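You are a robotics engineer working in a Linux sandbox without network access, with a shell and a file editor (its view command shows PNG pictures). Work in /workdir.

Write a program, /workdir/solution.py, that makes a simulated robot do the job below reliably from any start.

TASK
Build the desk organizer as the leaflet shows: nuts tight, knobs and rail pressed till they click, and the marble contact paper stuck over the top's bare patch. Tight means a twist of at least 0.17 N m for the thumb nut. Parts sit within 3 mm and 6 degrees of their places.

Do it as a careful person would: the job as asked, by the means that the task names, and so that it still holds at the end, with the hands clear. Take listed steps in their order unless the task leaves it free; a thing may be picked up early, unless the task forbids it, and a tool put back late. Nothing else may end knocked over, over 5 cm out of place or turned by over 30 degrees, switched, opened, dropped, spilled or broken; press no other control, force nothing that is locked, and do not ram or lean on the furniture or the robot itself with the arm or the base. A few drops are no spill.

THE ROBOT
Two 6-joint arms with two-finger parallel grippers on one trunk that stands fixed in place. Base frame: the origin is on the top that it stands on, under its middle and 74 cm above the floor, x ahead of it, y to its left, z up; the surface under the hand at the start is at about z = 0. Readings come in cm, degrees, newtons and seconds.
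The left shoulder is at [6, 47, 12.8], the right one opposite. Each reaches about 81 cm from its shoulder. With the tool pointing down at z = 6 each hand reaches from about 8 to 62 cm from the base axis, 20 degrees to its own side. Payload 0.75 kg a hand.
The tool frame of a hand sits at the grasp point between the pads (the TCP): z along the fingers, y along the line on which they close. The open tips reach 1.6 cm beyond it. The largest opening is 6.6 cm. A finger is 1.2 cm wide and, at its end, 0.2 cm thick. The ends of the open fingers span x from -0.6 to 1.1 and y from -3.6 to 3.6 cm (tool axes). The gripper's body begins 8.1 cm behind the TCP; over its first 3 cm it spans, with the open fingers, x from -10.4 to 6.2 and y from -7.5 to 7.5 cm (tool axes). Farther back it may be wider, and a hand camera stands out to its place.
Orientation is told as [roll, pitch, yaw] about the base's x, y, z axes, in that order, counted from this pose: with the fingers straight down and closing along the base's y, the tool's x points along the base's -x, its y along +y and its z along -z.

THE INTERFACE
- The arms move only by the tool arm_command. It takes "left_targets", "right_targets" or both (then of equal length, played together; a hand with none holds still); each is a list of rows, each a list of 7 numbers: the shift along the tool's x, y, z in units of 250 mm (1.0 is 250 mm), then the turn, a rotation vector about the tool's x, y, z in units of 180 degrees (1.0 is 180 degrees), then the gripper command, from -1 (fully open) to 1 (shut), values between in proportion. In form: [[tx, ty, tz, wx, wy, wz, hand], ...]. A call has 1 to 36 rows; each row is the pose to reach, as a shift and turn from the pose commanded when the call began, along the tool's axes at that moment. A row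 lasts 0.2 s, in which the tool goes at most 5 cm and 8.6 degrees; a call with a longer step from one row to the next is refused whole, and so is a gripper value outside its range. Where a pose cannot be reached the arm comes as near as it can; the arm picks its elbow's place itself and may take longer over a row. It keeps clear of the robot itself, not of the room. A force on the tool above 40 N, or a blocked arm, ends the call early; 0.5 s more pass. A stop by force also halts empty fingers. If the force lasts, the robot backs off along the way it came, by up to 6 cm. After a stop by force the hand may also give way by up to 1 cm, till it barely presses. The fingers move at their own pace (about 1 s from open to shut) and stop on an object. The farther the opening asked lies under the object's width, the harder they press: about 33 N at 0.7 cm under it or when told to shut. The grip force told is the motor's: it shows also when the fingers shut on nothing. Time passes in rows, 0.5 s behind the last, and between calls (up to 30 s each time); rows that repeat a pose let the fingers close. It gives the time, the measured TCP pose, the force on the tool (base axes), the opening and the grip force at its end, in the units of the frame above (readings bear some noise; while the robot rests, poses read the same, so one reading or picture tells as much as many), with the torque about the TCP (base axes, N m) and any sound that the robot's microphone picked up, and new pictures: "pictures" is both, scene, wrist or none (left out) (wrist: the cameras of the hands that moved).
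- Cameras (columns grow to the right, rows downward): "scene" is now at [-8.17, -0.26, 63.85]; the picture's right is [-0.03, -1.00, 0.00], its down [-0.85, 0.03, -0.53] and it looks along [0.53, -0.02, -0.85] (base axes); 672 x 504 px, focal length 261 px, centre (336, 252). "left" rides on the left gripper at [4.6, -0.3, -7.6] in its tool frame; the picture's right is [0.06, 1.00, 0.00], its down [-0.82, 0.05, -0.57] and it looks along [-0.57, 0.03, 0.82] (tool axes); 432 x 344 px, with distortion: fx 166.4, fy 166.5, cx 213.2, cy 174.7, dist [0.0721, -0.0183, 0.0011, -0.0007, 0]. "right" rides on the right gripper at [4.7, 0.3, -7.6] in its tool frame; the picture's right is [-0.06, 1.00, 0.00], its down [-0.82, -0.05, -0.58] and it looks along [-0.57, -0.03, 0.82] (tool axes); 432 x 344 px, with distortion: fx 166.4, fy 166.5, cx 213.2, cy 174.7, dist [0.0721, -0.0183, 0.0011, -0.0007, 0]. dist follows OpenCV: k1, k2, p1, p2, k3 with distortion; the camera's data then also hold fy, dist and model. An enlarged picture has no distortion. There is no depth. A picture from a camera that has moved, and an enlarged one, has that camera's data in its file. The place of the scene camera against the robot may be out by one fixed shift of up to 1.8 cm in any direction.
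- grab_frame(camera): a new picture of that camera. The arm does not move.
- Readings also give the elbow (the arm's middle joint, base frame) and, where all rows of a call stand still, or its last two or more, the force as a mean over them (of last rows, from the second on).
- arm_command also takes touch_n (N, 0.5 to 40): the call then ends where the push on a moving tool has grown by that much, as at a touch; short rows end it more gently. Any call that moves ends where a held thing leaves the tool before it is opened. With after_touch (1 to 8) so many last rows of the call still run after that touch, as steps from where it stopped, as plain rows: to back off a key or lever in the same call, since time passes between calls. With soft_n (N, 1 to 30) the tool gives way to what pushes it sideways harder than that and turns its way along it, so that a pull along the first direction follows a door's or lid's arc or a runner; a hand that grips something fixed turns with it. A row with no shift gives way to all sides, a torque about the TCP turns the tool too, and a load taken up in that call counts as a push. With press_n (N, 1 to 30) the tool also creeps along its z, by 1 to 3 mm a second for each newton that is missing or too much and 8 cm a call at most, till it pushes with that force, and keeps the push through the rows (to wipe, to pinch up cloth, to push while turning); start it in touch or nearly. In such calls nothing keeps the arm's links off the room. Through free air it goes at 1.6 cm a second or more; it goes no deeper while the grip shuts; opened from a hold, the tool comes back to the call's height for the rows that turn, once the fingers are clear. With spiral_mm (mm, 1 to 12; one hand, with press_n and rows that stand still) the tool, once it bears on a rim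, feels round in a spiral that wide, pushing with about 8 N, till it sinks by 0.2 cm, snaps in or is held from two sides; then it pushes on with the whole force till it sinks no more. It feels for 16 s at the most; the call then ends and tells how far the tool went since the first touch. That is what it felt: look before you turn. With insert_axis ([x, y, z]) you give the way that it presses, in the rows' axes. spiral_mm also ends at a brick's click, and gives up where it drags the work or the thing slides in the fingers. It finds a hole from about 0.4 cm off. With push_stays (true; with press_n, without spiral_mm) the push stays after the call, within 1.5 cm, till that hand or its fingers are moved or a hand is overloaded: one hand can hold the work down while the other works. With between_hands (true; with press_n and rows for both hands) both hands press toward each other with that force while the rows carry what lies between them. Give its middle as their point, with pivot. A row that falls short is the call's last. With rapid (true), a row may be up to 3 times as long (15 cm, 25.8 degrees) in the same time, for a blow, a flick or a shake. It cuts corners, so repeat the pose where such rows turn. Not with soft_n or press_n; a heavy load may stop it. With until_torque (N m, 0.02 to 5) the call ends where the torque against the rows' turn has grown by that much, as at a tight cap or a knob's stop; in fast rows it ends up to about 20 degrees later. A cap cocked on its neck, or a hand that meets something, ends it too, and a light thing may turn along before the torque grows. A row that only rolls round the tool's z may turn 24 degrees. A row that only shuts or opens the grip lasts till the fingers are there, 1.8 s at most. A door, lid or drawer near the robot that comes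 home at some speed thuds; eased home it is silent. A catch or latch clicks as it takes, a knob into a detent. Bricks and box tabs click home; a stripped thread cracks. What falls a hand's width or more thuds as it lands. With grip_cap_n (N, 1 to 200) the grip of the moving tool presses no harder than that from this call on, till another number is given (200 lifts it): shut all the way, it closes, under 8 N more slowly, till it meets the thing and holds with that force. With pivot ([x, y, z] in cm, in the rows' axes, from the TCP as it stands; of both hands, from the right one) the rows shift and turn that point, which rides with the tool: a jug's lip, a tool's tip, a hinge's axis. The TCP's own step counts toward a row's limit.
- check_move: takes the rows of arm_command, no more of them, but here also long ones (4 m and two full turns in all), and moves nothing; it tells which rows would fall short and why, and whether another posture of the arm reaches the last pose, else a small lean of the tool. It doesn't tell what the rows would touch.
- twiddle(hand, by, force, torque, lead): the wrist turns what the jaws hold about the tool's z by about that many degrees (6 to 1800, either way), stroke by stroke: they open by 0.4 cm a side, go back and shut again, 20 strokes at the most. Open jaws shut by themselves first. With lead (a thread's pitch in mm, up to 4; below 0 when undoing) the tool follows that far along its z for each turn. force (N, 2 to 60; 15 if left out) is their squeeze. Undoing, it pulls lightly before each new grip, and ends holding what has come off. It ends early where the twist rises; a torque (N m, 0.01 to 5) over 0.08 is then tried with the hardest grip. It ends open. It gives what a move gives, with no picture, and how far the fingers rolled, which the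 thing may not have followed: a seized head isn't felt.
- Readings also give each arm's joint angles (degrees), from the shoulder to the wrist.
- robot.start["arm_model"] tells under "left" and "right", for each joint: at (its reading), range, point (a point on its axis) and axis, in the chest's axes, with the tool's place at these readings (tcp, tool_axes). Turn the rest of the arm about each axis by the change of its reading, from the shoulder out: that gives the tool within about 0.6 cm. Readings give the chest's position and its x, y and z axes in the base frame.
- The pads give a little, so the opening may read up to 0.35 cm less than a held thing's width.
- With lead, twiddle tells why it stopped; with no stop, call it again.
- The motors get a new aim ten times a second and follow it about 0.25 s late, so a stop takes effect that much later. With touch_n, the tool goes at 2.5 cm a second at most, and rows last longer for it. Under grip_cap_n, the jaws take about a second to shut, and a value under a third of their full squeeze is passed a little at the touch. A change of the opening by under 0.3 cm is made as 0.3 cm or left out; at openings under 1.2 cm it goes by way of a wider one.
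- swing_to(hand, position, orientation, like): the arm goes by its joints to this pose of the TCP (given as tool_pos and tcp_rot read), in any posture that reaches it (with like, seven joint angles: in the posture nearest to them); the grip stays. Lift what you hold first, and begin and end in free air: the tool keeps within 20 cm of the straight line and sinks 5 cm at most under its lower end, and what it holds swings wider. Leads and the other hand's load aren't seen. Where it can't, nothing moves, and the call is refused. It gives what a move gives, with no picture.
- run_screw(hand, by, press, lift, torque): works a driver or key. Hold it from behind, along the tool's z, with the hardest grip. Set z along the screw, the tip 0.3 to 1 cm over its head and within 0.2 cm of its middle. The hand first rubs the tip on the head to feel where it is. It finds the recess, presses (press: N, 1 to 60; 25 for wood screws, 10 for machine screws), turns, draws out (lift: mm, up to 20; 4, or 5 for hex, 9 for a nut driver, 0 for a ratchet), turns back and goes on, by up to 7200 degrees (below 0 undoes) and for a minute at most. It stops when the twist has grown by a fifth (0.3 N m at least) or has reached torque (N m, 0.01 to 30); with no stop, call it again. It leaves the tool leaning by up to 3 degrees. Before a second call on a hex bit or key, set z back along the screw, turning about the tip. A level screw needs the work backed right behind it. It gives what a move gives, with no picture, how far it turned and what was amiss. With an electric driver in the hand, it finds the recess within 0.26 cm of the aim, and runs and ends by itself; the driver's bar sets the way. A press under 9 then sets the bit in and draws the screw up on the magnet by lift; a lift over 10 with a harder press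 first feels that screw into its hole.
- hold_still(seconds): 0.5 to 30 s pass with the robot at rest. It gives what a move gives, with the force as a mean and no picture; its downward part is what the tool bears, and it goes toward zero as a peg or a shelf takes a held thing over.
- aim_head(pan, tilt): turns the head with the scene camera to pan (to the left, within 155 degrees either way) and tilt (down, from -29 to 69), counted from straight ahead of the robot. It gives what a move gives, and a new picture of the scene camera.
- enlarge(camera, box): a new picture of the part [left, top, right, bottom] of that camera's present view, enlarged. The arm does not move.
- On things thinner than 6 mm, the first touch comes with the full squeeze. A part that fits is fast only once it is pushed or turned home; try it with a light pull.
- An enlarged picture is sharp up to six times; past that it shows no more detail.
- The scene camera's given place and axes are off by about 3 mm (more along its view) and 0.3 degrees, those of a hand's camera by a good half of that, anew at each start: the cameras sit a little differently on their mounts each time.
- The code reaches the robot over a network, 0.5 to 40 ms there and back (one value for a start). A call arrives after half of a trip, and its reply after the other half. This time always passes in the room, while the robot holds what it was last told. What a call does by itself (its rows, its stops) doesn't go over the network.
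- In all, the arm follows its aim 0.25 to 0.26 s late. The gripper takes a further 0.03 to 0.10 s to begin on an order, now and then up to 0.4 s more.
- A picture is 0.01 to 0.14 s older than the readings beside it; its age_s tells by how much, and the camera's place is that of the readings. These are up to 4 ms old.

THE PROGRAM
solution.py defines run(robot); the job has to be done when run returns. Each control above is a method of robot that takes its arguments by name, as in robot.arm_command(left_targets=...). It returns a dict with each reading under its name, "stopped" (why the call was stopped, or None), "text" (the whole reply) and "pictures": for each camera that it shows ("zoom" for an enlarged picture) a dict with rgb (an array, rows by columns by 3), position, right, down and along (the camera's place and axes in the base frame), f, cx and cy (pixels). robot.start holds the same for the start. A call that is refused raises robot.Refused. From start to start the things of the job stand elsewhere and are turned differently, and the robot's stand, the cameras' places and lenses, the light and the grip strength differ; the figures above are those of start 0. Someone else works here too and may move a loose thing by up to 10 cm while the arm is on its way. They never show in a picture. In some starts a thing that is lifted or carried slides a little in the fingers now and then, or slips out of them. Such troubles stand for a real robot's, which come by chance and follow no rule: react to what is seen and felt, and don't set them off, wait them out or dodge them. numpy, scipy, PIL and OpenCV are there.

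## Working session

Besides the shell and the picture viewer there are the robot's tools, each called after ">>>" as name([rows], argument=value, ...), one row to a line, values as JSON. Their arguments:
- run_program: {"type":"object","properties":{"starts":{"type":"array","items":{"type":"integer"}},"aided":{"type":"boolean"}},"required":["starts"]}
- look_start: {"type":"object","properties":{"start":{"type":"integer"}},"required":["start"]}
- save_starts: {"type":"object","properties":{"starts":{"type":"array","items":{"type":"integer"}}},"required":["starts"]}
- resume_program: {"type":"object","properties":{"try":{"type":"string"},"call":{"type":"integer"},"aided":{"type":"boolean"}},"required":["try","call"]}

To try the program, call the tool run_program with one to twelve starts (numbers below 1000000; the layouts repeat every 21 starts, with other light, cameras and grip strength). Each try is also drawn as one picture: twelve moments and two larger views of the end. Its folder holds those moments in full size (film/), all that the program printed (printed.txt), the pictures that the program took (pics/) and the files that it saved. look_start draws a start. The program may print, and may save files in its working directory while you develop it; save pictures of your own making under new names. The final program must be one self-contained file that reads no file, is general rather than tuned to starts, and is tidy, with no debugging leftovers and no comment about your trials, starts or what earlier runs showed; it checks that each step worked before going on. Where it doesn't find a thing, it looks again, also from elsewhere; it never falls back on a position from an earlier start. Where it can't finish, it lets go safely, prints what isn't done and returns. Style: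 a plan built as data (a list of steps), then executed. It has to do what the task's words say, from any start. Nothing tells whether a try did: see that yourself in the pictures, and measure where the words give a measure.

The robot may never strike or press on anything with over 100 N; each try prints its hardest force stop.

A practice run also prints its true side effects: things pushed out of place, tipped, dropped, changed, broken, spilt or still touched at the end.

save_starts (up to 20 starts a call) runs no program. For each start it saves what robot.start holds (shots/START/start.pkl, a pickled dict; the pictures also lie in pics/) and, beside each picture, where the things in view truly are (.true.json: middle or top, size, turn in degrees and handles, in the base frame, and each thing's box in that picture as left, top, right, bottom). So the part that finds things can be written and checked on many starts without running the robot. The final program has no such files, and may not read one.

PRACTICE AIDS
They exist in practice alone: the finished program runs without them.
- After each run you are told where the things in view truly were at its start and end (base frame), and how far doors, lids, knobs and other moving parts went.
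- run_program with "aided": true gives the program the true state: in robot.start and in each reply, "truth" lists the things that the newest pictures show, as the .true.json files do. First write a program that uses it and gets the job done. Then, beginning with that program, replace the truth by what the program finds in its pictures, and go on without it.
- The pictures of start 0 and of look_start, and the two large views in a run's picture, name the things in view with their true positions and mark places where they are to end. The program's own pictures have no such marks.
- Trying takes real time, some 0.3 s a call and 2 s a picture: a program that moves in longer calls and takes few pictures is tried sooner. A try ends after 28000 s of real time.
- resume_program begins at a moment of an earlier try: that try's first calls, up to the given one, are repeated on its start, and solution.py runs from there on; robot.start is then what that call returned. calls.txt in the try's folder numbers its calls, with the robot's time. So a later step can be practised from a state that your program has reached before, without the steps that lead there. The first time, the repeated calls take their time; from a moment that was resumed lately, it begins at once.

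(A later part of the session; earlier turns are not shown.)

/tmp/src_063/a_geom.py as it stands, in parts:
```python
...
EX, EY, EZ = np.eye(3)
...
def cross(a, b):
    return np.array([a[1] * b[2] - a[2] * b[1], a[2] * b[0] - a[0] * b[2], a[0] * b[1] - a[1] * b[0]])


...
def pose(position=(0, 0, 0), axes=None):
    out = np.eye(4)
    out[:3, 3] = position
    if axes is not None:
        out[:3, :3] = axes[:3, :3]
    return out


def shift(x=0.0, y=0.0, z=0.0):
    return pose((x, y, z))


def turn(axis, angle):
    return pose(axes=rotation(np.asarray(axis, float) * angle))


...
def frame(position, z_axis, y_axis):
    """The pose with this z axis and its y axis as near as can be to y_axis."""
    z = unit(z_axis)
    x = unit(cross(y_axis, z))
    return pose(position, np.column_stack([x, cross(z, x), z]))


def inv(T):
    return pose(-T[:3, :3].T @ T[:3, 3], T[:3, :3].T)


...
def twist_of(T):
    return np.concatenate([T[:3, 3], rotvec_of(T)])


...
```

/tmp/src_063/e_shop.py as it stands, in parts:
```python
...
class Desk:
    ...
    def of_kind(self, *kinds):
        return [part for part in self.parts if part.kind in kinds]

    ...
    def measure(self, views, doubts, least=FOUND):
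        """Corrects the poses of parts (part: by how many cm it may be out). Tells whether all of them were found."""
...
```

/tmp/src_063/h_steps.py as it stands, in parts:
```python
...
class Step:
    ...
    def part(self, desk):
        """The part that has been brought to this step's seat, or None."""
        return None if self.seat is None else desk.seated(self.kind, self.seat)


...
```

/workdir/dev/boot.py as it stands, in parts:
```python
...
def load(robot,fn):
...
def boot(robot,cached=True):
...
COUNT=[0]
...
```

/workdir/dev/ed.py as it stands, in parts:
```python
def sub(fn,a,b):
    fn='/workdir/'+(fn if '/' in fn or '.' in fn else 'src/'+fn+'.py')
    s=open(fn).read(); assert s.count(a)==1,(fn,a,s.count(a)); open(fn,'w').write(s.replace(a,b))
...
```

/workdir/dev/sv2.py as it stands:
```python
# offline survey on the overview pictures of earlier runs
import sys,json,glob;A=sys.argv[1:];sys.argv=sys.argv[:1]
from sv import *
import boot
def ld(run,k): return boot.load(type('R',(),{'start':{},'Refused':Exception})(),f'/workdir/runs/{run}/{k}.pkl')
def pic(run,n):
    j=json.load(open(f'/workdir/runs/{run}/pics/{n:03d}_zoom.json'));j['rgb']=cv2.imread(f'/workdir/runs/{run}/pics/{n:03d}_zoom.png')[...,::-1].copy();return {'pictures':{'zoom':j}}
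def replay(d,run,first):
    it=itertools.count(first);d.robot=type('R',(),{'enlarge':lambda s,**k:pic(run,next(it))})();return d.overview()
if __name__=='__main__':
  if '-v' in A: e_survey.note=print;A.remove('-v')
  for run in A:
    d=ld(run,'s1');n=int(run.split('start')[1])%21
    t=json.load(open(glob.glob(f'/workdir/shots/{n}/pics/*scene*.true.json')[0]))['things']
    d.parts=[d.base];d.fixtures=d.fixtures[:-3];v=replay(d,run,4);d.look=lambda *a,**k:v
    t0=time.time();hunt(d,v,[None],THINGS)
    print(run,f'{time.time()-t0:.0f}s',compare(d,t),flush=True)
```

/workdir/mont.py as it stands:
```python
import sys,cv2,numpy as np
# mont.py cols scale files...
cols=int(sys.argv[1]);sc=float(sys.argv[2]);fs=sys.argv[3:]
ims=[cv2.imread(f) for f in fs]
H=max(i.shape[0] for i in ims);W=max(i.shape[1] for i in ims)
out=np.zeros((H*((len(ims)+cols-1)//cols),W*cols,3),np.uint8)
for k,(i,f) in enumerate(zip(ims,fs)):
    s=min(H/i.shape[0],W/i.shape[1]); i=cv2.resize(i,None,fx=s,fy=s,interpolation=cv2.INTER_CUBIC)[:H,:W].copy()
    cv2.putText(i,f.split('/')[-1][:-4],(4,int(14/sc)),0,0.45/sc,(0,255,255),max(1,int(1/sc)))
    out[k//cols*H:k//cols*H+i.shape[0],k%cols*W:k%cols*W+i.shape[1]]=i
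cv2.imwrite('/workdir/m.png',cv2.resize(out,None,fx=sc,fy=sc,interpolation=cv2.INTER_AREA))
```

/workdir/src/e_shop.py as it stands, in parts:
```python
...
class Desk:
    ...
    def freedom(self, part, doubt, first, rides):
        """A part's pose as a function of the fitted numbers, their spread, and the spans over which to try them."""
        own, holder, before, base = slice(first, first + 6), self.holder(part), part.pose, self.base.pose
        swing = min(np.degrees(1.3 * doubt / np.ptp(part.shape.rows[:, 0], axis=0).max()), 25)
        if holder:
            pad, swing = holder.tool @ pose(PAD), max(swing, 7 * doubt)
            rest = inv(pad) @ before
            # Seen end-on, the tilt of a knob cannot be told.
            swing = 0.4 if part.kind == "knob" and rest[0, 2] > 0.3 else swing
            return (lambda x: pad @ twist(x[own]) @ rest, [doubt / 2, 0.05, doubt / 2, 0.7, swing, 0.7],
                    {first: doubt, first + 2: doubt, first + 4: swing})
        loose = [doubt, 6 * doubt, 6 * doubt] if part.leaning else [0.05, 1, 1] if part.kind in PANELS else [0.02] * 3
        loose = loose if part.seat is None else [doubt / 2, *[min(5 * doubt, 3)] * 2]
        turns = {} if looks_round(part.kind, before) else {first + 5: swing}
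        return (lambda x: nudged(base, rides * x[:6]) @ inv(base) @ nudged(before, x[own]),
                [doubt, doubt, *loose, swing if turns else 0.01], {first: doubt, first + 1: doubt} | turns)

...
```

```bash
cd /workdir; sh notes.sh 19 19 063_start126 | grep -v "keeper\|raise" | cut -c1-170 | head -24; sh notes.sh 0 1 063_start126 | grep -v "keeper\|raise\|trial" | cut -c1-170 | tail -22; sed -n '/^def check_desk/,$p' src/e_survey.py
```

```text
== 063_start126
#### 19 press the right knob in call 1090 t 1479.0 real 3313 cpu 287
 self.part, self.stop = fetch(desk, kind, site)
 park(desk, part, [(desk.base.pose, [21, 12, 30]), (part.pose, [3, 3, 3])], RIGHTING[kind], turns)
d_arm.Trouble: the knob cannot be put out of the way
 self.part, self.stop = fetch(desk, kind, site)
 park(desk, part, [(desk.base.pose, [21, 12, 30]), (part.pose, [3, 3, 3])], RIGHTING[kind], turns)
d_arm.Trouble: the knob cannot be put out of the way
 self.part, self.stop = fetch(desk, kind, site)
 park(desk, part, [(desk.base.pose, [21, 12, 30]), (part.pose, [3, 3, 3])], RIGHTING[kind], turns)
d_arm.Trouble: the knob cannot be put out of the way
 self.part, self.stop = fetch(desk, kind, site)
 park(desk, part, [(desk.base.pose, [21, 12, 30]), (part.pose, [3, 3, 3])], RIGHTING[kind], turns)
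d_arm.Trouble: the knob cannot be put out of the way
 self.part, self.stop = fetch(desk, kind, site)
 park(desk, part, [(desk.base.pose, [21, 12, 30]), (part.pose, [3, 3, 3])], RIGHTING[kind], turns)
d_arm.Trouble: the knob cannot be put out of the way
 self.part, self.stop = fetch(desk, kind, site)
 park(desk, part, [(desk.base.pose, [21, 12, 30]), (part.pose, [3, 3, 3])], RIGHTING[kind], turns)
d_arm.Trouble: the knob cannot be put out of the way
 self.part, self.stop = fetch(desk, kind, site)
 park(desk, part, [(desk.base.pose, [21, 12, 30]), (part.pose, [3, 3, 3])], RIGHTING[kind], turns)
d_arm.Trouble: the knob cannot be put out of the way
 tried short cup .78 [10.27 -6.83 2.] [('short cup', .97)]
 tried tall cup .81 [18.46 -27.09 2.] [('tall cup', .93)]
 tried rail .84 [49.62 -4.16 2.] [('rail', .94), ('rail', .94)]
 tried nut .97 [22.99 -7.01 2.] [('nut', .97)]
 tried nut .94 [19.88 11.4 2.] [('knob', .9)]
 tried nut .89 [62.96 -25.36 2.] [('nut', .96), ('knob', .64)]
 tried knob .94 [19.88 11.4 2.] [('knob', .91)]
 tried knob .46 [66.51 -58.23 2.] [('nut', .65), ('knob', .7)]
 tried knob .41 [65.33 -55.26 2.] [('nut', .52), ('knob', .55)]
 tried knob .4 [70.66 -55.26 2.] [('nut', .63), ('knob', .73)]
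 tried knob .39 [63.26 -58.23 2.] [('nut', .58), ('knob', .51)]
 tried knob .36 [62.66 -54.97 2.] [('nut', .49)]
#### 1 set out the base call 77 t 146.0 real 603 cpu 98
leg base True right 4.92 .0 [55.33 31.06 81.36 4.87 66.55 50.22] [62.1 32.57 78.75 4.88 67.63 59.82] ['nut']
park nut [22.44 -8.37] [14. -18.]
 pick(desk, part, take)
 confirm(desk, part, arm)
d_arm.Trouble: the nut is not where it was
gone {'nut'}
 tried nut .97 [18.54 -1.99 2.] [('nut', .97), ('nut', .77), ('nut', .67), ('nut', .59)]
leg base True right .92 .0 [55.33 31.05 81.36 4.87 66.55 50.22] [62.1 32.57 78.75 4.88 67.63 59.82] []
 gripped base .55 [-.12 .29 .01 -.2 -.07 .44]
def check_desk(desk):
    """Makes sure that the base and the loose parts are where they were, and looks for those that are not."""
    check_base(desk)
    for keeper in desk.of_kind("rack", "stand"):
        check_keeper(desk, keeper)
    quarters, gone = {}, {kind for kind in desk.lost if missing(desk, kind)}
    for part in desk.loose(*SMALL):
        if not desk.holder(part):
            quarters.setdefault((part.pose[0, 3] > 32, part.pose[1, 3] > -12), []).append(part)
    for parts in quarters.values():
        view = desk.look(np.concatenate([part.corners() for part in parts]), border=2.5)
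        for part in parts:
            seen = copy.copy(part)
            desk.parts.remove(part)
            if desk.measure([view], {seen: 0.8}, 0.5) or seen.count < 40:
                desk.parts.append(part)
            else:
                gone.add(part.kind)
    if gone:
        note('gone', gone)
        desk.lost |= gone
        hunt(desk, desk.overview(), [None], [kind for kind in THINGS if kind in gone])
```

```bash
cd /workdir; sed -n '/^def missing/,/^def find_base/p' src/e_survey.py; cat > /tmp/t3.py <<'EOF'
import sys;sys.path.insert(0,'/workdir/dev')
from boot import *
import boot,glob
for f in sys.argv[1:]:
    d=boot.load(type('R',(),{'start':{},'Refused':Exception})(),f)
    print(f[-22:],d.lost,[(p.kind,p.pose[:3,3].round().tolist(),round(p.support,2),p.toppled) for p in d.parts if p.seat is None and (p.support<0.85 or p.toppled) and p.kind in SMALL])
EOF
python3 /tmp/t3.py runs/063_start126/s1.pkl runs/063_start126/s19.pkl runs/06[123]_*/s1.pkl | grep -v "\[\]$" | cut -c1-250
```

```text
def missing(desk, kind):
    return THINGS.get(kind, 1) - len(desk.of_kind(kind))


def stances(desk, kind):
    """How a thing may be found, apart from where it is kept."""
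    if kind == "paper" or kind in PANELS and kind not in desk.lost:
        return []
    return [*STANCES.get(kind, spins(1)), *FALLEN.get(kind, []) * (kind in desk.lost)]


def recognise(desk, views, part, doubt, least=FOUND):
    """Measures a loose part, and tells whether it is there. After a fall, one side of it may rest on something."""
    found = desk.measure(views, {part: doubt}, least)
    if part.kind not in desk.lost or part.kind in ROUND or not 0.3 < part.support < 0.78:
        return found
    flat, ray = part.pose, (desk.scene_pose() - part.pose)[:3, 3]
    level = min(flat[:3, :3].T, key=lambda axis: abs(axis[2]))
    best = (part.pose, part.support, part.count, part.leaning)
    for spin, tilt in itertools.product(spins(4), (4, 8, 14) if part is desk.base else (8, 20, 35)):
        T = nudged(flat, np.append(np.zeros(3), tilt * apply(spin, level)))
        desk.put(part, pose(-ray / ray[2] * part.corners(T)[:, 2].min()) @ T)
        part.leaning = True
        if desk.measure(views, {part: doubt}, 0.6) and desk.measure(views, {part: 0.3}, max(best[1] + 0.03, 0.82)):
            best, found = (part.pose, part.support, part.count, True), True
    place, part.support, part.count, part.leaning = best
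    desk.put(part, place)
    return found


def likeliest(desk, rivals, eyes, doubt):
    """Takes a closer look at a spot. Of the things that may be there, gives the one that is seen best, or none."""
    views = [desk.look(part.corners(), eye, 2.5) for part in rivals[:1] for eye in eyes]
    rivals = [part for part in rivals if recognise(desk, views, part, doubt, 0.5 if part.kind in FURNITURE else FOUND)
              and part.count > len(part.shape.rows) / 8
              and all(gap(part.pose, other.pose)[0] > 1.5 for other in desk.loose(*SMALL, *PANELS))]
    return sorted(rivals, key=lambda part: part.count * part.shape.spacing * (part.support - 0.6))[-1:]


def contrast(view, stand):
    """How much lighter the sheet is than the stand's top behind it, and than the shade before it."""
    def darkest(y, z):
        points = apply(stand.pose, [[[x, y + off, z] for off in (-0.5, 0, 0.5)] for x in range(-6, 7)])
        return np.median(sample(view.log, view.project(points)).mean(axis=2).min(axis=1))

    return darkest(-1.75, 6) - max(darkest(2.4, 6), darkest(-4.5, 0))


def search(desk, view, maps, eyes, kind):
    """The things of a kind that a view shows and that are not known yet, the surest first."""
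    def ranked(options):
        return sorted(options, key=lambda option: -option[0])

    alike = ("nut", "knob") if kind in ("nut", "knob") else [kind]
    options = ranked(option for other in alike for stance in stances(desk, other)
                     for option in guesses(desk, view, maps, other, stance))
    found, others = {}, desk.of_kind("leaflet", "rack", "stand", *["base", "block"] * (kind in FURNITURE))
    solid = [DESK_TOP, NEXT_TABLE, *(box for part in others if kind not in PANELS for box in part.shape.blocks(part.pose, 0))]
    options = ranked((score * ramp(contrast(view, part), -0.2, 0.6) if kind == "stand" else score, spot, part)
                     for score, spot, part in options[:1500]
                     if kind in ("leaflet", "bag") or distances(part.bulk(part.pose), *zip(*solid)).min() > -0.6)
    for _ in range(6):
        if not options or options[0][0] < 0.25 or sum(part.support > 0.85 for part in found) >= missing(desk, kind):
            break
        rivals, (best, spot, _) = [], options[0]
        for score, middle, part in options:
            if score > 0.7 * best and norm(middle - spot) < 2.2 and all(
                    other.kind != part.kind or gap(other.pose, part.pose)[1] > 35 for other in rivals):
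                rivals.append(part)
        found |= {part: part.support + best * (kind in FURNITURE)
                  for part in likeliest(desk, rivals[:8], eyes, 2.5 * SHAPES[kind].spacing + 0.2)
                  if part.kind == kind and all(gap(part.pose, other.pose)[0] > 2 for other in found)}
        note('  tried', kind, float(best), spot, [(p.kind, round(p.support, 2)) for p in rivals[:6]])
        options = [option for option in options if norm(option[1] - spot) >= 2.2]
    return sorted(found, key=found.get, reverse=True)


def hunt(desk, view, eyes, kinds):
    """Looks for what is missing of these kinds: where it is kept, then all over a view."""
    maps = edge_maps(view)
    for kind in kinds:
        for place in [holder.pose @ home for keeper, kept, home in HOMES if kept == kind for holder in desk.of_kind(keeper)]:
            if missing(desk, kind):
                desk.parts += likeliest(desk, [Part(kind, place)], eyes, 0.3 if kind in SMALL else 0.8)
        if missing(desk, kind):
            desk.parts += search(desk, view, maps, eyes, kind)[:missing(desk, kind)]


def find_base(desk, view):
ns/063_start126/s1.pkl set() [('knob', [70.0, -57.0, -0.0], 0.73, np.False_)]
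s/063_start126/s19.pkl {'knob', 'nut'} [('knob', [72.0, -58.0, 0.0], 0.71, np.True_)]
ns/061_start101/s1.pkl set() [('drawer', [21.0, -43.0, 5.0], 0.82, False)]
uns/061_start84/s1.pkl set() [('knob', [20.0, 10.0, 0.0], 0.83, np.False_)]
uns/061_start92/s1.pkl set() [('drawer', [59.0, -37.0, 5.0], 0.81, False)]
uns/061_start99/s1.pkl set() [('nut', [12.0, -1.0, -0.0], 0.85, np.False_)]
ns/062_start110/s1.pkl set() [('rail', [50.0, -13.0, 1.0], 0.74, False), ('nut', [7.0, -15.0, -0.0], 0.83, np.False_)]
ns/062_start111/s1.pkl set() [('drawer', [49.0, -29.0, 5.0], 0.83, False)]
ns/062_start124/s1.pkl set() [('drawer', [65.0, -37.0, 5.0], 0.85, False), ('rail', [17.0, 3.0, -0.0], 0.79, False)]
ns/063_start126/s1.pkl set() [('knob', [70.0, -57.0, -0.0], 0.73, np.False_)]
ns/063_start134/s1.pkl set() [('drawer', [59.0, -37.0, 5.0], 0.85, False)]
ns/063_start135/s1.pkl set() [('drawer', [59.0, -30.0, 5.0], 0.85, False)]
```

```bash
cd /workdir; sh notes.sh 19 20 063_start141 | grep -v "keeper\|raise\|peck\|lined\|press [0-9] " | cut -c1-150 | head -90; sh notes.sh 14 14 063_start144 | grep -v "keeper\|raise" | cut -c1-200 | head -24;  sed -n '/^def lay_paper/,/^def fit_rail/p' src/h_steps.py
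```

```text
== 063_start141
#### 19 press the right knob in call 1123 t 1483.3 real 2981 cpu 277
park knob [46.99 -20.22] [49.63 -14.15]
 gripped knob 1.64 [-.15 -.16 .08 -.19 -.38 -.22]
 tried knob .82 [47.99 -14.32 2.] [('knob', .9), ('knob', .55), ('knob', .72)]
leg knob True right 5.33 2.64 [47.26 36.28 81.2 -28.08 54.52 88.63] [85.82 40.09 77.89 -39.67 87.47 88.95] []
 gripped knob 1.64 [-.13 -.01 .01 .07 -.01 -.31]
 seen [.04 .01 1.81 -.44 -.34 -.23]
 seen [-.05 .01 1.15 -.35 1. -.36]
reach top left 2.58 [58.4 42.51 52.96 13.43 81.35 25.26] []
 seen [-.02 .04 .89 -.06 1.23 -.08]
 seen [.03 .01 .78 -.45 1.12 -.25]
 feel [-.03 -.05 .38]
 feel [-.03 -.05 .38]
 press 10 [22.41 -4.33 5.04] [-10.1, -3.3, -.1] 
 press 12 [22.43 -4.32 5.04] [-11.7, 5.1, .5] 
 seen [-.26 -.12 .14 -.98 1.01 .61]
 press 10 [22.44 -4.27 5.08] [-9.7, -.7, .5] 
 press 13 [22.45 -4.3 5.12] [-12.1, -.3, .1] 
 press 15 [22.5 -4.35 5.1] [-13.7, 1.2, -.7] 
 seen [-.25 .08 1.18 -.94 .89 .17]
 seen [.07 .09 .96 .82 .14 -.23]
 press 10 [22.41 -4.01 5.18] [-10.0, -1.4, 1.3] 
 press 12 [22.44 -4. 5.2] [-12.7, -6.2, 1.9] 
 seen [.07 .15 .19 1.81 -.34 -.39]
 press 13 [22.46 -4.19 5.35] [-13.0, 8.4, 2.0] 
 press 17 [22.52 -4.18 5.37] [-16.5, -1.7, -.5] 
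 seen [-.29 -.18 .6 -.86 1.43 .99]
 seen [.13 -.03 1.27 2.11 -1.35 -.7]
 press 10 [22.46 -4.05 5.05] [-10.4, 4.1, -.2] 
 press 12 [22.49 -4.04 5.11] [-12.4, 6.2, .8] 
 seen [-.2 -.03 .09 .12 .78 .3]
 press 13 [22.5 -4.02 5.19] [-12.7, -4.1, .4] 
 press 17 [22.54 -4.02 5.21] [-15.6, 3.4, -.5] 
 press 20 [22.59 -4.02 5.19] [-18.8, -8.6, -3.1] 
d_arm.Trouble: the knob did not click
 seen [.42 .05 3.14 -.26 -3.02 -.28]
 seen [-.37 .11 .53 -1.67 1.21 .06]
reach top left 2.51 [57.32 28.52 81.75 21.79 49.52 44.39] []
 seen [.06 -.11 .9 .22 -.21 -.18]
 seen [.05 -.04 .88 .52 .23 -.46]
 feel [-.02 .01 .3]
 feel [-.02 .01 .3]
 press 10 [23.18 -4.66 5.19] [-10.5, -.2, -2.2] heard: snap
 sits knob [.1 -.14 2.73] .87
#### 20 straighten the back panel call 1432 t 1879.7 real 4209 cpu 310
 overhang .6 .94
reach back left 2.62 [34.91 50.62 60.51 44.96 100.49 105.93] []
 overhang .45 .92
reach back left 2.63 [34.93 50.6 60.56 44.92 100.53 105.86] []
 overhang .45 .94
reach back left 2.62 [34.91 50.49 60.78 44.94 100.42 105.83] []
d_arm.Trouble: the back panel leans outwards
 overhang .43 .92
reach back right 2.67 [34.96 48.03 64.17 48.57 94.74 -72.52] []
 overhang .55 .94
reach back right 2.62 [34.96 47.93 64.37 48.59 94.66 -72.58] []
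 overhang .54 .94
reach back right 2.65 [34.97 48.11 64.04 48.61 94.77 -72.47] []
d_arm.Trouble: the back panel leans outwards
== 063_start144
#### 14 stick the paper over the patch call 726 t 971.3 real 2200 cpu 181
leg paper True right 1.51 .2 [-7.97 -2.4 147.08 70.5 60.94 -45.43] [58.14 14.53 105.95 46.36 30.9 25.24] []
 arm.move(T @ shift(z=-3), T, speed=6)
 return self.play(path, speed, exact=True, **options)
d_arm.Trouble: the right arm was stopped: stopped in row 5 (right hand): the force on the tool passed its limit at 48 N (the readings are from after the stop); the comman
leg paper True right 4.26 .01 [-11.14 -.43 158.51 95.85 62.81 -70.36] [66.09 12.08 109.5 3.32 16.64 71.11] []
 gripped paper .0 [-.05 . .01 -.24 .22 -.18]
 seen [-.24 .26 .99 -14.48 .19 .29]
 lined [.05 -.01 .07 .08 .14 -.08]
 seen [.06 .11 1.04 -14.92 .16 -.12]
 page 13 [-.05 .14 .13] [-13.05 .39 -.25]
 seen [-.08 .26 .92 -12.98 .18 -.21]
 page 11 [-.25 -.12 -.09] [-11.06 .03 .35]
 seen [-.23 .01 .76 -10.94 .31 .36]
 page 9 [.08 .02 -.06] [-9.05 -.1 -.25]
 seen [.07 .07 .64 -9.06 .29 -.31]
 page 7 [.03 -.06 .01] [-7.55 .3 -.39]
 seen [.01 .01 .55 -7.5 .28 -.38]
 page 5.2 [-.07 .12 .02] [-4.86 -.19 .41]
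 seen [-.05 .11 .39 -4.85 .16 .23]
 page 3.5 [-. .1 .01] [-3.11 .05 -.09]
 seen [-.02 .1 .27 -3.1 .14 .06]
 page 1.5 [.06 .03 .04] [-1.8 -.1 -.18]
def lay_paper(desk, kind, seat):
    """Trails the sheet onto the top on its far edge, where the glue does not take, and keeps it in line while tipping it flat."""
    job = Fitting(desk, kind, desk.seated("top", TOP_SEAT), inv(TOP_SEAT) @ seat)
    arm = job.arm
    job.part.grasp = inv(lifted(job.stop.tool, -1.2)) @ job.place
    arm.move(*(job.tool(move) for move in TRAIL[::-1]), speed=6, rest=2)
    job.watch(job.part.corners(TRAIL[0]), EZ)
    job.eyes = [job.helper, None] if job.helper in job.eyes else [None]
    job.look(1.2)
    job.line_up(TRAIL[0], 0.05, 0.3, PAPER_EDGE)
    for angle in (13, 11, 9, 7, 5.2, 3.5):
        job.look()
        arm.take_stock()
        arm.move(job.tool(page(angle)), speed=1, rest=1)
        note('   page', angle, job.offset(PAPER_EDGE), twist_of(inv(job.place) @ job.part.pose)[3:])
    for _ in range(3):
        job.look()
        if max(norm(job.offset(PAPER_EDGE + x * EX)[:2]) for x in (-7, 7)) < 0.17:
            break
        job.line_up(page(4), 0.05, 0.4, PAPER_EDGE)
    TRUTH(desk, kind)
    for angle in (1.5, -1.5):
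        arm.take_stock()
        arm.move(job.tool(page(angle)), speed=0.6, rest=2)
        note('   page', angle, job.offset(PAPER_EDGE), twist_of(inv(job.place) @ job.part.pose)[3:])
    job.release()
    job.part.fast, job.host.shape = True, make_top()
    arm.opening, arm.exit = 1.2, []
    arm.move(lifted(arm.tool, 0.2), rest=3)
    arm.back_off(3.5)


def smooth_paper(desk, _kind, _seat):
    """Dabs the sheet down all over, from the middle outwards."""
    spots = [(side * x, PATCH_Y + y) for side in (-1, 1) for x in np.linspace(0.8, 7, 5) for y in (-1.8, 1.8)]
    stroke(desk, desk.seated("top", TOP_SEAT), np.array([(*spot, z) for spot in spots for z in (0.6, 0.6, -0.4, -0.4, 0.6)]), 9)


def fit_rail(desk, kind, seat):
```

```bash
cd /workdir; sed -n 732,737p runs/063_start144/log.txt | cut -c1-420; ls runs/063_start144/snap runs/063_start143/snap runs/063_start128/snap | tr '\n' ' '; grep -n "^73[0-6]" runs/063_start144/calls.txt | cut -c1-200; ls runs/063_start144/pics | sed -n 1,3p; sed -n 40,92p src/f_plan.py; sed -n 176,223p src/c_parts.py
```

```text
732 t975.2 enlarge {'camera': 'right', 'box': [178, 75, 311, 181]}  
733 t975.2 enlarge {'camera': 'scene', 'box': [396, 206, 492, 278]}  
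734 t977.3 arm_command {'right_targets': 5} stopped in row 5 (right hand): the force on the tool passed its limit at 48 N (the readings are from after the stop); the commanded pose is now the measured one right joints allow a turn about the tool's z of: [220.0, -130.0] | stops so far: 1, the hardest at 48 N | stopped in row 5 (right hand): the force on the tool passed its limit at 48 N (the readings are from after th
735 t977.3 enlarge {'camera': 'scene', 'box': [232, 200, 428, 347]}  
736 t978.5 arm_command {'right_targets': 3}  right joints allow a turn about the tool's z of: [210.0, -130.0] | stops so far: 1, the hardest at 48 N
737 t979.3 swing_to {'hand': 'right', 'position': [30.8, -36.6, 9.9], 'orientation': [55.7, 1.2, -12.9], 'like': [-15.0, -7.1, 0.0, 145.6, 63.3, 66.9, -41.7]}  stops so far: 1, the hardest at 48 N
runs/063_start128/snap: 466_fail.pkl 466_fail.png 475_fail.pkl 475_fail.png 505_fail.pkl 505_fail.png 613_fail.pkl 613_fail.png 640_fail.pkl 640_fail.png 721_fail.pkl 721_fail.png 749_fail.pkl 749_fail.png  runs/063_start143/snap: 236_fail.pkl 236_fail.png 280_fail.pkl 280_fail.png 357_fail.pkl 357_fail.png 373_fail.pkl 373_fail.png 387_fail.pkl 387_fail.png 396_fail.pkl 396_fail.png 410_fail.pkl 410_fail.png 443_fail.pkl 443_fail.png 473_fail.pkl 473_fail.png  runs/063_start144/snap: 223_fail.pkl 223_fail.png 271_fail.pkl 271_fail.png 364_fail.pkl 364_fail.png 730:730 972.1 s enlarge
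731:731 975.2 s arm_command
732:732 975.2 s enlarge
733:733 975.3 s enlarge
734:734 977.3 s arm_command
735:735 977.3 s enlarge
736:736 978.5 s arm_command
000_left.json
000_left.png
000_right.json


LEANS = range(-60, 61, 15)
BASE_DROOP = 2.6
WALL_LEAN = 18
NUT_HOLD = Hold(frame([0, 0, 2.4], -EZ, EY), 2.5, 3.8, 0.0)
HOLDS = {
    "base": fan([MIDDLE + STUD_X, 0, 2.8], -EZ, EX, 0.6, 2.0, [0]),
    "upright": [h for x in (-2.5, 0, 2.5) for h in fan([x, 0, 1.5], -EZ, EY, 0.8, 1.4, LEANS, 0.5 * abs(x))],
    "back": [h for x in (-4, 4) for h in fan([x, 0, 1.8], -EZ, EY, 0.4, 0.9, LEANS)],
    "top": [h for x in (-5, -3.5, -2, 0, 4)
            for h in fan([x, 4.6, 0], -EY, EZ, 0.8, 0.8, (-45, -15, 0, 15, 30, 38, 45, 52, 60), 0.03 * x ** 2)],
    "nut": [NUT_HOLD],
    "paper": [Hold(shift(6.3, 0, 0.15) @ turn(EY, -bend) @ flat_pose(0.8, -2.8, yaw) @ h.tool, 0.1, 1.4 + bend / 28,
                   ((yaw - 70) / 45) ** 2)
              for bend in (25, 35) for yaw in (45, 60, 75, 90, 105) for h in fan([0, 0, 0], EY, EZ, 0, 0, [0])],
    "rail": [h for x in (-4, 0, 4) for h in fan([x, 0, 3.8], -EZ, EY, 0.6, 1.6, LEANS, 0.2 * abs(x))],
    "drawer": fan([0, 0, 4.2], -EZ, EY, 4.7, 1.8, LEANS) + fan([0, 1.3, 4.4], -EY, EZ, 0.9, 1.2, range(-45, 46, 15))
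    + [h for x in (-3.3, 3.3) for h in fan([x, 0.8, 1.0], -EY, EX, 0.4, 1.4, (20, 30, 40), 1.5)],
    # It is best for the hand's camera to see a knob from the side.
    "knob": [h for side, leans, cost in ((-1, (20, 38, 45, 52, 58), 0), (1, (1, 20, 38, 44, 48), 1.5))
             for h in fan([0, 0, 2.15], -EZ, EY, 1.8, 1.5, leans, cost) if side * h.tool[2, 0] > 0],
    "tall cup": fan([0, 0, 7.6], -EZ, EY, 4.4, 1.2, range(0, 61, 15)),
    "short cup": fan([0, 0, 3.3], -EZ, EY, 4.4, 1.2, range(0, 61, 15)),
}
# These serve to take a part up, but not to fit it.
FIRST_HOLDS = {
    "nut": fan([0, 0, 1.55], -EZ, EY, 2.5, 1.5, (15, 30, 42, 51), 0.5),
    "rail": [Hold(turn_about(3.8 * EZ, EX, roll) @ h.tool, h.width, h.opening, abs(roll) / 10) for roll in (0, -15, 15)
             for h in sidelong([(x, 0, 3.8) for x in (-4.5, 0, 4.5)], 0.6, 1.0 if roll else 1.6, 0.25 if roll else 0.35)],
    "drawer": [h for x in (-3.3, 3.3) for h in fan([x, 0.8, -1.5], -EY, EX, 0.4, 1.4, (-50, -30, -10), 1.5)
               + fan([0.9 * x, -0.2, 0], -np.sign(x) * EX, EY, 4.3, 1.8, (-40, 0, 40), 2.5)],
    "upright": sidelong([-3.3 * EX, 3.3 * EX], 5.6, 1.0, 0.35),
    "back": sidelong([-2 * EX, 2 * EX], 5.6, 1.0, 0.2),
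}
# A round part that has fallen awkwardly is taken like this, and laid down with its head towards the robot.
RIGHTING = {kind: fan([0, 0, foot], EZ, EY, width, 1.2, [30, 45, 55]) + fan([0, 0, head], EZ, EY, HOLDS[kind][0].width, 1.2, [75, 90, 105])
            for kind, foot, width, head in (("nut", 0.4, 1.6, 1.6), ("knob", 0.8, 1.3, 2.15), ("tall cup", 2, 4.4, 4),
                                            ("short cup", 2, 4.4, 2))}
ALIKE = {kind: spins(24 if kind in ROUND else 2 if kind in ("upright", "back", "rail") else 1) for kind in SHAPES}
UP = [shift(z=1.5), shift(z=3.5)]


def page(angle):
    """The paper turned up about its far edge."""
    return turn_about(PAPER_EDGE, EX, -angle)


# The hand peels the paper off its block by one end, and draws it onto the top from beyond the other end.
PEEL = [shift(-2, 0, 3.5), shift(-7.5, 0, 13), shift(-7.5, 0, 19)]
TRAIL = [page(15) @ shift(x, 0, z) @ turn_about(6.3 * EX, EY, flatter)
         for x, z, flatter in ((0, 0, 0), (-4, 2, 0), (-9, 5, 8), (-14, 8, 15), (-18, 9.5, 20), (-18, 17, 25))]
EXITS = {"base": [shift(z=3), shift(z=7)], "paper": PEEL}
    points = apply(attitude, SHAPES[kind].rows[:, 0])
    return shift(*-points.mean(axis=0)[:2], -points[:, 2].min()) @ attitude


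# How a part may be put down on the desk; and how it may lie there after a fall, first of all on its side.
STANCES = {"drawer": [shift(z=4.85), shift(z=2.35) @ turn(EX, 90)], "rail": [shift(0, 2, 0.62) @ turn(EX, 95), np.eye(4)],
           "upright": [shift(z=0.4) @ turn(EX, 90), shift(z=2.8)], "back": [shift(z=0.2) @ turn(EX, 90), shift(z=2.8)],
           "top": [shift(z=5.8) @ turn(EX, 90)], "paper": [shift(z=3)]}
FALLEN = {"drawer": [shift(z=3.5) @ turn(EY, angle) for angle in (-90, 90)],
          **{kind: [*(shift(z=2.4) @ STANCES[kind]), shift(z=0.8) @ STANCES[kind][-1]] for kind in PANELS},
          "knob": [shift(0, 1.5, 0.44) @ turn(EX, 76), shift(z=2.6) @ TOOL_DOWN],
          **{kind: [shift(0, height / 2, radius) @ turn(EX, 90), shift(z=height) @ TOOL_DOWN]
             for kind, radius, height in (("nut", 1.25, 2.1), ("tall cup", 2.2, 9.0), ("short cup", 2.2, 4.5))}}
FALLEN["nut"].append(resting("nut", turn(EX, 67)))


def looks_round(kind, place):
    return kind in ROUND and abs(place[2, 2]) > 0.95


@dataclass(eq=False)
class Part:
    """A thing on the desk. It lies at pose, or sits at seat on the base, or is held at grasp in a hand."""
    kind: str
    pose: np.ndarray
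    seat: np.ndarray = None
    grasp: np.ndarray = None
    fast: bool = False
    leaning: bool = False
    home: object = None
    # Of the last look: how many points of its outline were in sight, and the share of them that lay on edges.
    count: int = 0
    support: float = 0.0

    def shape(self):
        return SHAPES[self.kind]

    @property
    def toppled(self):
        return self.kind in ROUND and self.pose[2, 2] < 0.5 and self.pose[2, 3] < 2.5 - 7 * self.pose[2, 2]

    def bulk(self, place):
        """Points all over the part."""
        return apply(place, BULK[self.kind])

    def corners(self, place=None):
        return apply(self.pose if place is None else place, self.shape.rows[::3, 0])
```

```bash
cd /workdir; for r in 128 143; do awk '/#### 15/,/press 10/' runs/063_start$r/notes.txt | grep -v keeper | tail -n +14 | grep "fit\|measure\|seen\|feel" | grep -v "measure top" | sed 's/\b0\././g; s/  */ /g' | tail -32 | cut -c1-110; echo; done; cat /tmp/t1.py | head -20
```

```text
 measure short cup .98 [132] [-. . -. -. -. .]
 [fit 345 call 755]
 measure rail .95 [133] [-.05 -. -. -. . .48]
 [fit 346 call 755]
 measure knob .87 [128] [ . . -. -. -. -.]
 [fit 347 call 758]
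 measure rail .94 [216, 130] [-.14 . -.01 -.01 -. .35]
 [fit 348 call 767]
 measure rail .91 [96, 166] [ .06 -.02 -.04 .15 -.79 .4 ]
 [fit 349 call 780]
 measure base .94 [32, 82, 0, 0] [-.12 .25 -.02 . -. .09]
 measure rail .93 [59, 172] [ .03 -.04 -.02 .87 .26 -.08]
 seen [ .27 .23 1.91 .8 -.88 -.47]
 [fit 350 call 790]
 measure base .97 [31, 62, 0, 0] [ .04 -. -.01 -. . .03]
 measure rail .89 [57, 170] [ . . .02 .72 -.06 -.56]
 seen [ .01 -.09 .89 .73 . .18]
 feel [.09 .07 .58]
 feel [-.17 . .62]
 feel [ .05 -.07 .58]
 feel [.06 .25 .52]
 [fit 351 call 804]
 measure base .97 [32, 68, 0, 0] [ .02 .28 -. . . .35]
 measure rail .71 [50, 146] [ .2 -.02 -.19 -.61 1.25 .54]
 seen [ .65 -.14 .47 -.67 -.67 -.63]

 [fit 365 call 880]
 measure base .97 [57, 84, 0, 0] [. .05 . . . .03]
 measure rail .75 [164, 159] [-.27 .01 -.3 .81 -2.08 .47]
 seen [-.68 .29 2.03 .81 1.81 .24]
 [fit 366 call 887]
 measure base .97 [47, 68, 0, 0] [-.01 -.01 . . . -.07]
 measure rail .73 [163, 152] [-.04 . .06 .55 -.83 .41]
 seen [-.04 .09 .64 .86 1.01 .24]
 feel [ .16 -.06 .58]
 feel [-.03 .02 .57]
 feel [ .17 -.18 .49]
 feel [-.18 .14 .45]
 [fit 367 call 898]
 measure base .96 [47, 74, 0, 0] [-. .04 -. . -. .11]
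 measure rail .77 [156, 138] [-.09 .01 -.11 .92 -1.72 .42]
 seen [-.48 .2 .52 .67 .68 -.16]
 [fit 368 call 901]
 measure base .97 [51, 84, 0, 0] [ .02 -.01 -. -. . -. ]
 measure rail .67 [154, 152] [ .12 .01 -.16 .69 -3.28 .37]
 seen [-.75 .31 1.64 1.86 4.48 -.48]
 [fit 369 call 907]
 measure base .96 [51, 70, 0, 0] [ .02 . . . -. . ]
 measure rail .69 [148, 153] [-.11 -.02 -.01 .37 -.56 .59]
 seen [-.14 .09 .81 .9 .57 -.44]
 feel [ .13 -.14 .75]
 feel [-.02 -.02 .47]
 feel [-.02 -.02 .47]
 feel [-.02 -.02 .47]
 [fit 370 call 916]
 measure base .95 [59, 70, 0, 0] [-.03 .04 -. . -. . ]
 measure rail .67 [144, 130] [-.24 .01 -.09 .51 -2.37 .15]
 seen [-.46 -.04 .42 1.01 1.19 -.26]

import sys,pickle;sys.path.insert(0,'/workdir/dev')
from sv2 import *
e_survey.note=print
def rec(run,n):
    d,v,db=pickle.load(open(f'/workdir/runs/{run}/rec/{n:03d}.pkl','rb'));d.scene=ld(run,'s1').scene;return d,v,db
d,v,db=rec('061_start101',90);d.lost.add('base');t=time.time()
print(recognise(d,v,d.base,1.0),d.base.support,apply(d.base.pose,[0,0,4.2]),yaw_of(d.base.pose),angle_between(d.base.pose[:3,2],EZ),time.time()-t)
run='061_start88';d=ld(run,'s5')
import os
names=sorted(glob.glob(f'/workdir/runs/{run}/pics/*_zoom.json'))
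f0=json.load(open(f'/workdir/runs/{run}/pics/004_zoom.json'))
firsts=[int(os.path.basename(n).split('_')[0]) for n in names if (j:=json.load(open(n)))['f']==f0['f'] and j['cx']==f0['cx'] and j['cy']==f0['cy']]
v=replay(d,run,firsts[1]);d.look=lambda *a,**k:v;t=time.time()
for k in d.of_kind('rack','stand'): check_keeper(d,k)
print([(p.kind,p.pose[:2,3],yaw_of(p.pose)) for p in d.loose(*PANELS)],time.time()-t)
d.parts.remove(d.loose('back')[0]);check_keeper(d,d.of_kind('rack')[0])
rng=np.random.default_rng(0)
for s in (84,85,86,90,92,93,95,99,100,102):
    run=f'061_start{s}';d=ld(run,'s1');v=replay(d,run,4);d.look=lambda *a,**k:v;o=[];e_survey.note=lambda *w:o.append((round(w[2],2),w[3].round(1).tolist()))
    for k in d.of_kind('rack','stand'): check_keeper(d,k)
```

```bash
cd /workdir/dev; sed -n '/^def frame/,/^$/p' ../src/a_geom.py; sed -n '/^def scan/,/^def /p' ../src/b_vision.py; cat > /tmp/e.py <<'EOF'
from ed import *
sub('e_shop','''            rest = inv(pad) @ before
''','''            # The rail's bar can also roll between the pads.
            rolls = {first + 3: 10 + 10 * doubt} if part.kind == "rail" else {}
            pad = frame(pad[:3, 3], cross(before[:3, 0], pad[:3, 1]), pad[:3, 1]) if rolls else pad
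            rest = inv(pad) @ before
''')
sub('e_shop','''[doubt / 2, 0.05, doubt / 2, 0.7, swing, 0.7],
                    {first: doubt, first + 2: doubt, first + 4: swing})''','''[doubt / 2, 0.05, doubt / 2, 6 if rolls else 0.7, swing, 0.7],
                    {first: doubt, first + 2: doubt, first + 4: swing} | rolls)''')
EOF
python3 - < /tmp/e.py; cat > /tmp/t4.py <<'EOF'
import sys,pickle;sys.path.insert(0,'/workdir/dev')
from sv2 import *
import boot,os
os.chdir('/tmp');e_shop.note=lambda *a:None
for run,n in [('063_start143',k) for k in (363,364,365,366,367,368,369,370)]+[('063_start128',k) for k in (349,350,351)]:
    d,v,db=pickle.load(open(f'/workdir/runs/{run}/rec/{n:03d}.pkl','rb'))
    e_shop.RECORD=lambda *a:None
    r=d.of_kind('rail')[0];t=time.process_time();boot.COUNT[0]=n*2
    ok=d.measure(v,db);seat=d.base.pose@shift(MIDDLE,RAIL_Y,ROOF-PEG)
    if seat[:3,0]@r.pose[:3,0]<0: seat=seat@turn(EZ,180)
    print(run,n,db[r],ok,round(r.support,2),twist_of(inv(seat)@r.pose).round(2),round(time.process_time()-t,1))
EOF
python3 /tmp/t4.py
```

```text
def frame(position, z_axis, y_axis):
    """The pose with this z axis and its y axis as near as can be to y_axis."""
    z = unit(z_axis)
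    x = unit(cross(y_axis, z))
    return pose(position, np.column_stack([x, cross(z, x), z]))

def scan(sightings, x, spans, reach):
    """Tries all values of some numbers (index: span) that move the outline by up to reach cm, and keeps the best."""
    grid = np.array(list(itertools.product(np.linspace(-1, 1, 15), repeat=len(spans))), np.float32)
    steps, score = grid * np.float32(list(spans.values())), 0 * grid[:, 0]
    for sighting in sightings:
        sighting.search(x, 1.3 * reach)
        if sighting.count:
            skip = 1 + sighting.count // 70
            moved = steps @ np.float32(sighting.linearised(x)[1][::skip, list(spans)]).T
            misses = np.float32(sighting.offsets[::skip].T[:, None]) - moved
            width = np.float32(max(1.5, 0.15 * reach * sighting.scale))
            score += skip * (np.float32(sighting.strength[::skip].T[:, None]) / (1 + (misses / width) ** 2)).max(0).sum(1)
    x = x.copy()
    x[list(spans)] += steps[np.argmax((score + 1) * (1 - 0.03 * (grid ** 2).sum(1)))]
    return xTraceback (most recent call last):
  File "/tmp/t4.py", line 11, in <module>
    print(run,n,db[r],ok,round(r.support,2),twist_of(inv(seat)@r.pose).round(2),round(time.process_time()-t,1))
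                ~~^^^
KeyError: Part(kind='rail', pose=array([[ -0.766,  -0.374,  -0.523,  28.639],
       [  0.294,  -0.927,   0.232, -55.515],
       [ -0.572,   0.024,   0.82 ,  30.395],
       [  0.   ,   0.   ,   0.   ,   1.   ]]), seat=None, grasp=array([[ 0.868,  0.009,  0.497, -1.737],
       [ 0.002, -1.   ,  0.014, -0.041],
       [ 0.497, -0.012, -0.868,  4.033],
       [ 0.   ,  0.   ,  0.   ,  1.   ]]), fast=False, leaning=False, home=Site(places=[array([[-0.042, -0.999, -0.   , 40.602],
       [ 0.999, -0.042, -0.   ,  0.182],
       [ 0.   , -0.   ,  1.   , -0.017],
       [ 0.   ,  0.   ,  0.   ,  1.   ]])], way=[array([[1. , 0. , 0. , 0. ],
       [0. , 1. , 0. , 0. ],
       [0. , 0. , 1. , 1.5],
       [0. , 0. , 0. , 1. ]]), array([[1. , 0. , 0. , 0. ],
       [0. , 1. , 0. , 0. ],
       [0. , 0. , 1. , 3.5],
       [0. , 0. , 0. , 1. ]])], holds=None, beside=False), count=319, support=0.906832298136646)
```

```bash
cd /workdir/dev; sed -i 's/    ok=d.measure(v,db)/    if r not in db: continue\n    ok=d.measure(v,db)/' /tmp/t4.py; python3 /tmp/t4.py 2>&1 | cut -c1-150 | tail -12; cd /tmp; python3 /workdir/mont.py 2 0.9 fits/741.jpg fits/742.jpg fits/703.jpg fits/704.jpg
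```

```text
063_start143 365 1.3 True 0.91 [-0.09  0.82  2.03  9.89 -0.16  0.28] 1.5
063_start143 366 0.3 True 0.76 [-0.    0.11  0.61  2.66  0.91  0.2 ] 0.3
063_start143 367 0.5 True 0.76 [-0.45  0.19  0.49  2.02  0.66 -0.24] 1.1
063_start143 368 1.3 True 0.69 [-0.54  0.45  1.54  5.66  3.04 -0.46] 1.5
063_start143 369 0.3 True 0.71 [-0.09  0.05  0.8   1.84  0.48 -0.44] 0.3
063_start143 370 0.5 True 0.69 [-0.33 -0.03  0.4   2.28  0.75 -0.42] 1.1
063_start128 349 1.3 True 0.97 [ 0.27  0.39  1.82  1.4  -0.55 -0.54] 1.4
063_start128 350 0.3 True 0.88 [-0.03  0.04  0.78  0.97  0.33  0.18] 0.3
063_start128 351 0.5 True 0.89 [  0.11  -0.91   0.49 -14.43   0.09  -0.25] 1.1[ WARN:0@0.014] global loadsave.cpp:275 findDecoder imread_('fits/741.jpg'): can't open/read file: check file path/integrity
[ WARN:0@0.014] global loadsave.cpp:275 findDecoder imread_('fits/742.jpg'): can't open/read file: check file path/integrity
[ WARN:0@0.015] global loadsave.cpp:275 findDecoder imread_('fits/703.jpg'): can't open/read file: check file path/integrity
[ WARN:0@0.015] global loadsave.cpp:275 findDecoder imread_('fits/704.jpg'): can't open/read file: check file path/integrity
Traceback (most recent call last):
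  File "/workdir/mont.py", line 5, in <module>
    H=max(i.shape[0] for i in ims);W=max(i.shape[1] for i in ims)
  File "/workdir/mont.py", line 5, in <genexpr>
    H=max(i.shape[0] for i in ims);W=max(i.shape[1] for i in ims)
          ^^^^^^^
AttributeError: 'NoneType' object has no attribute 'shape'
```

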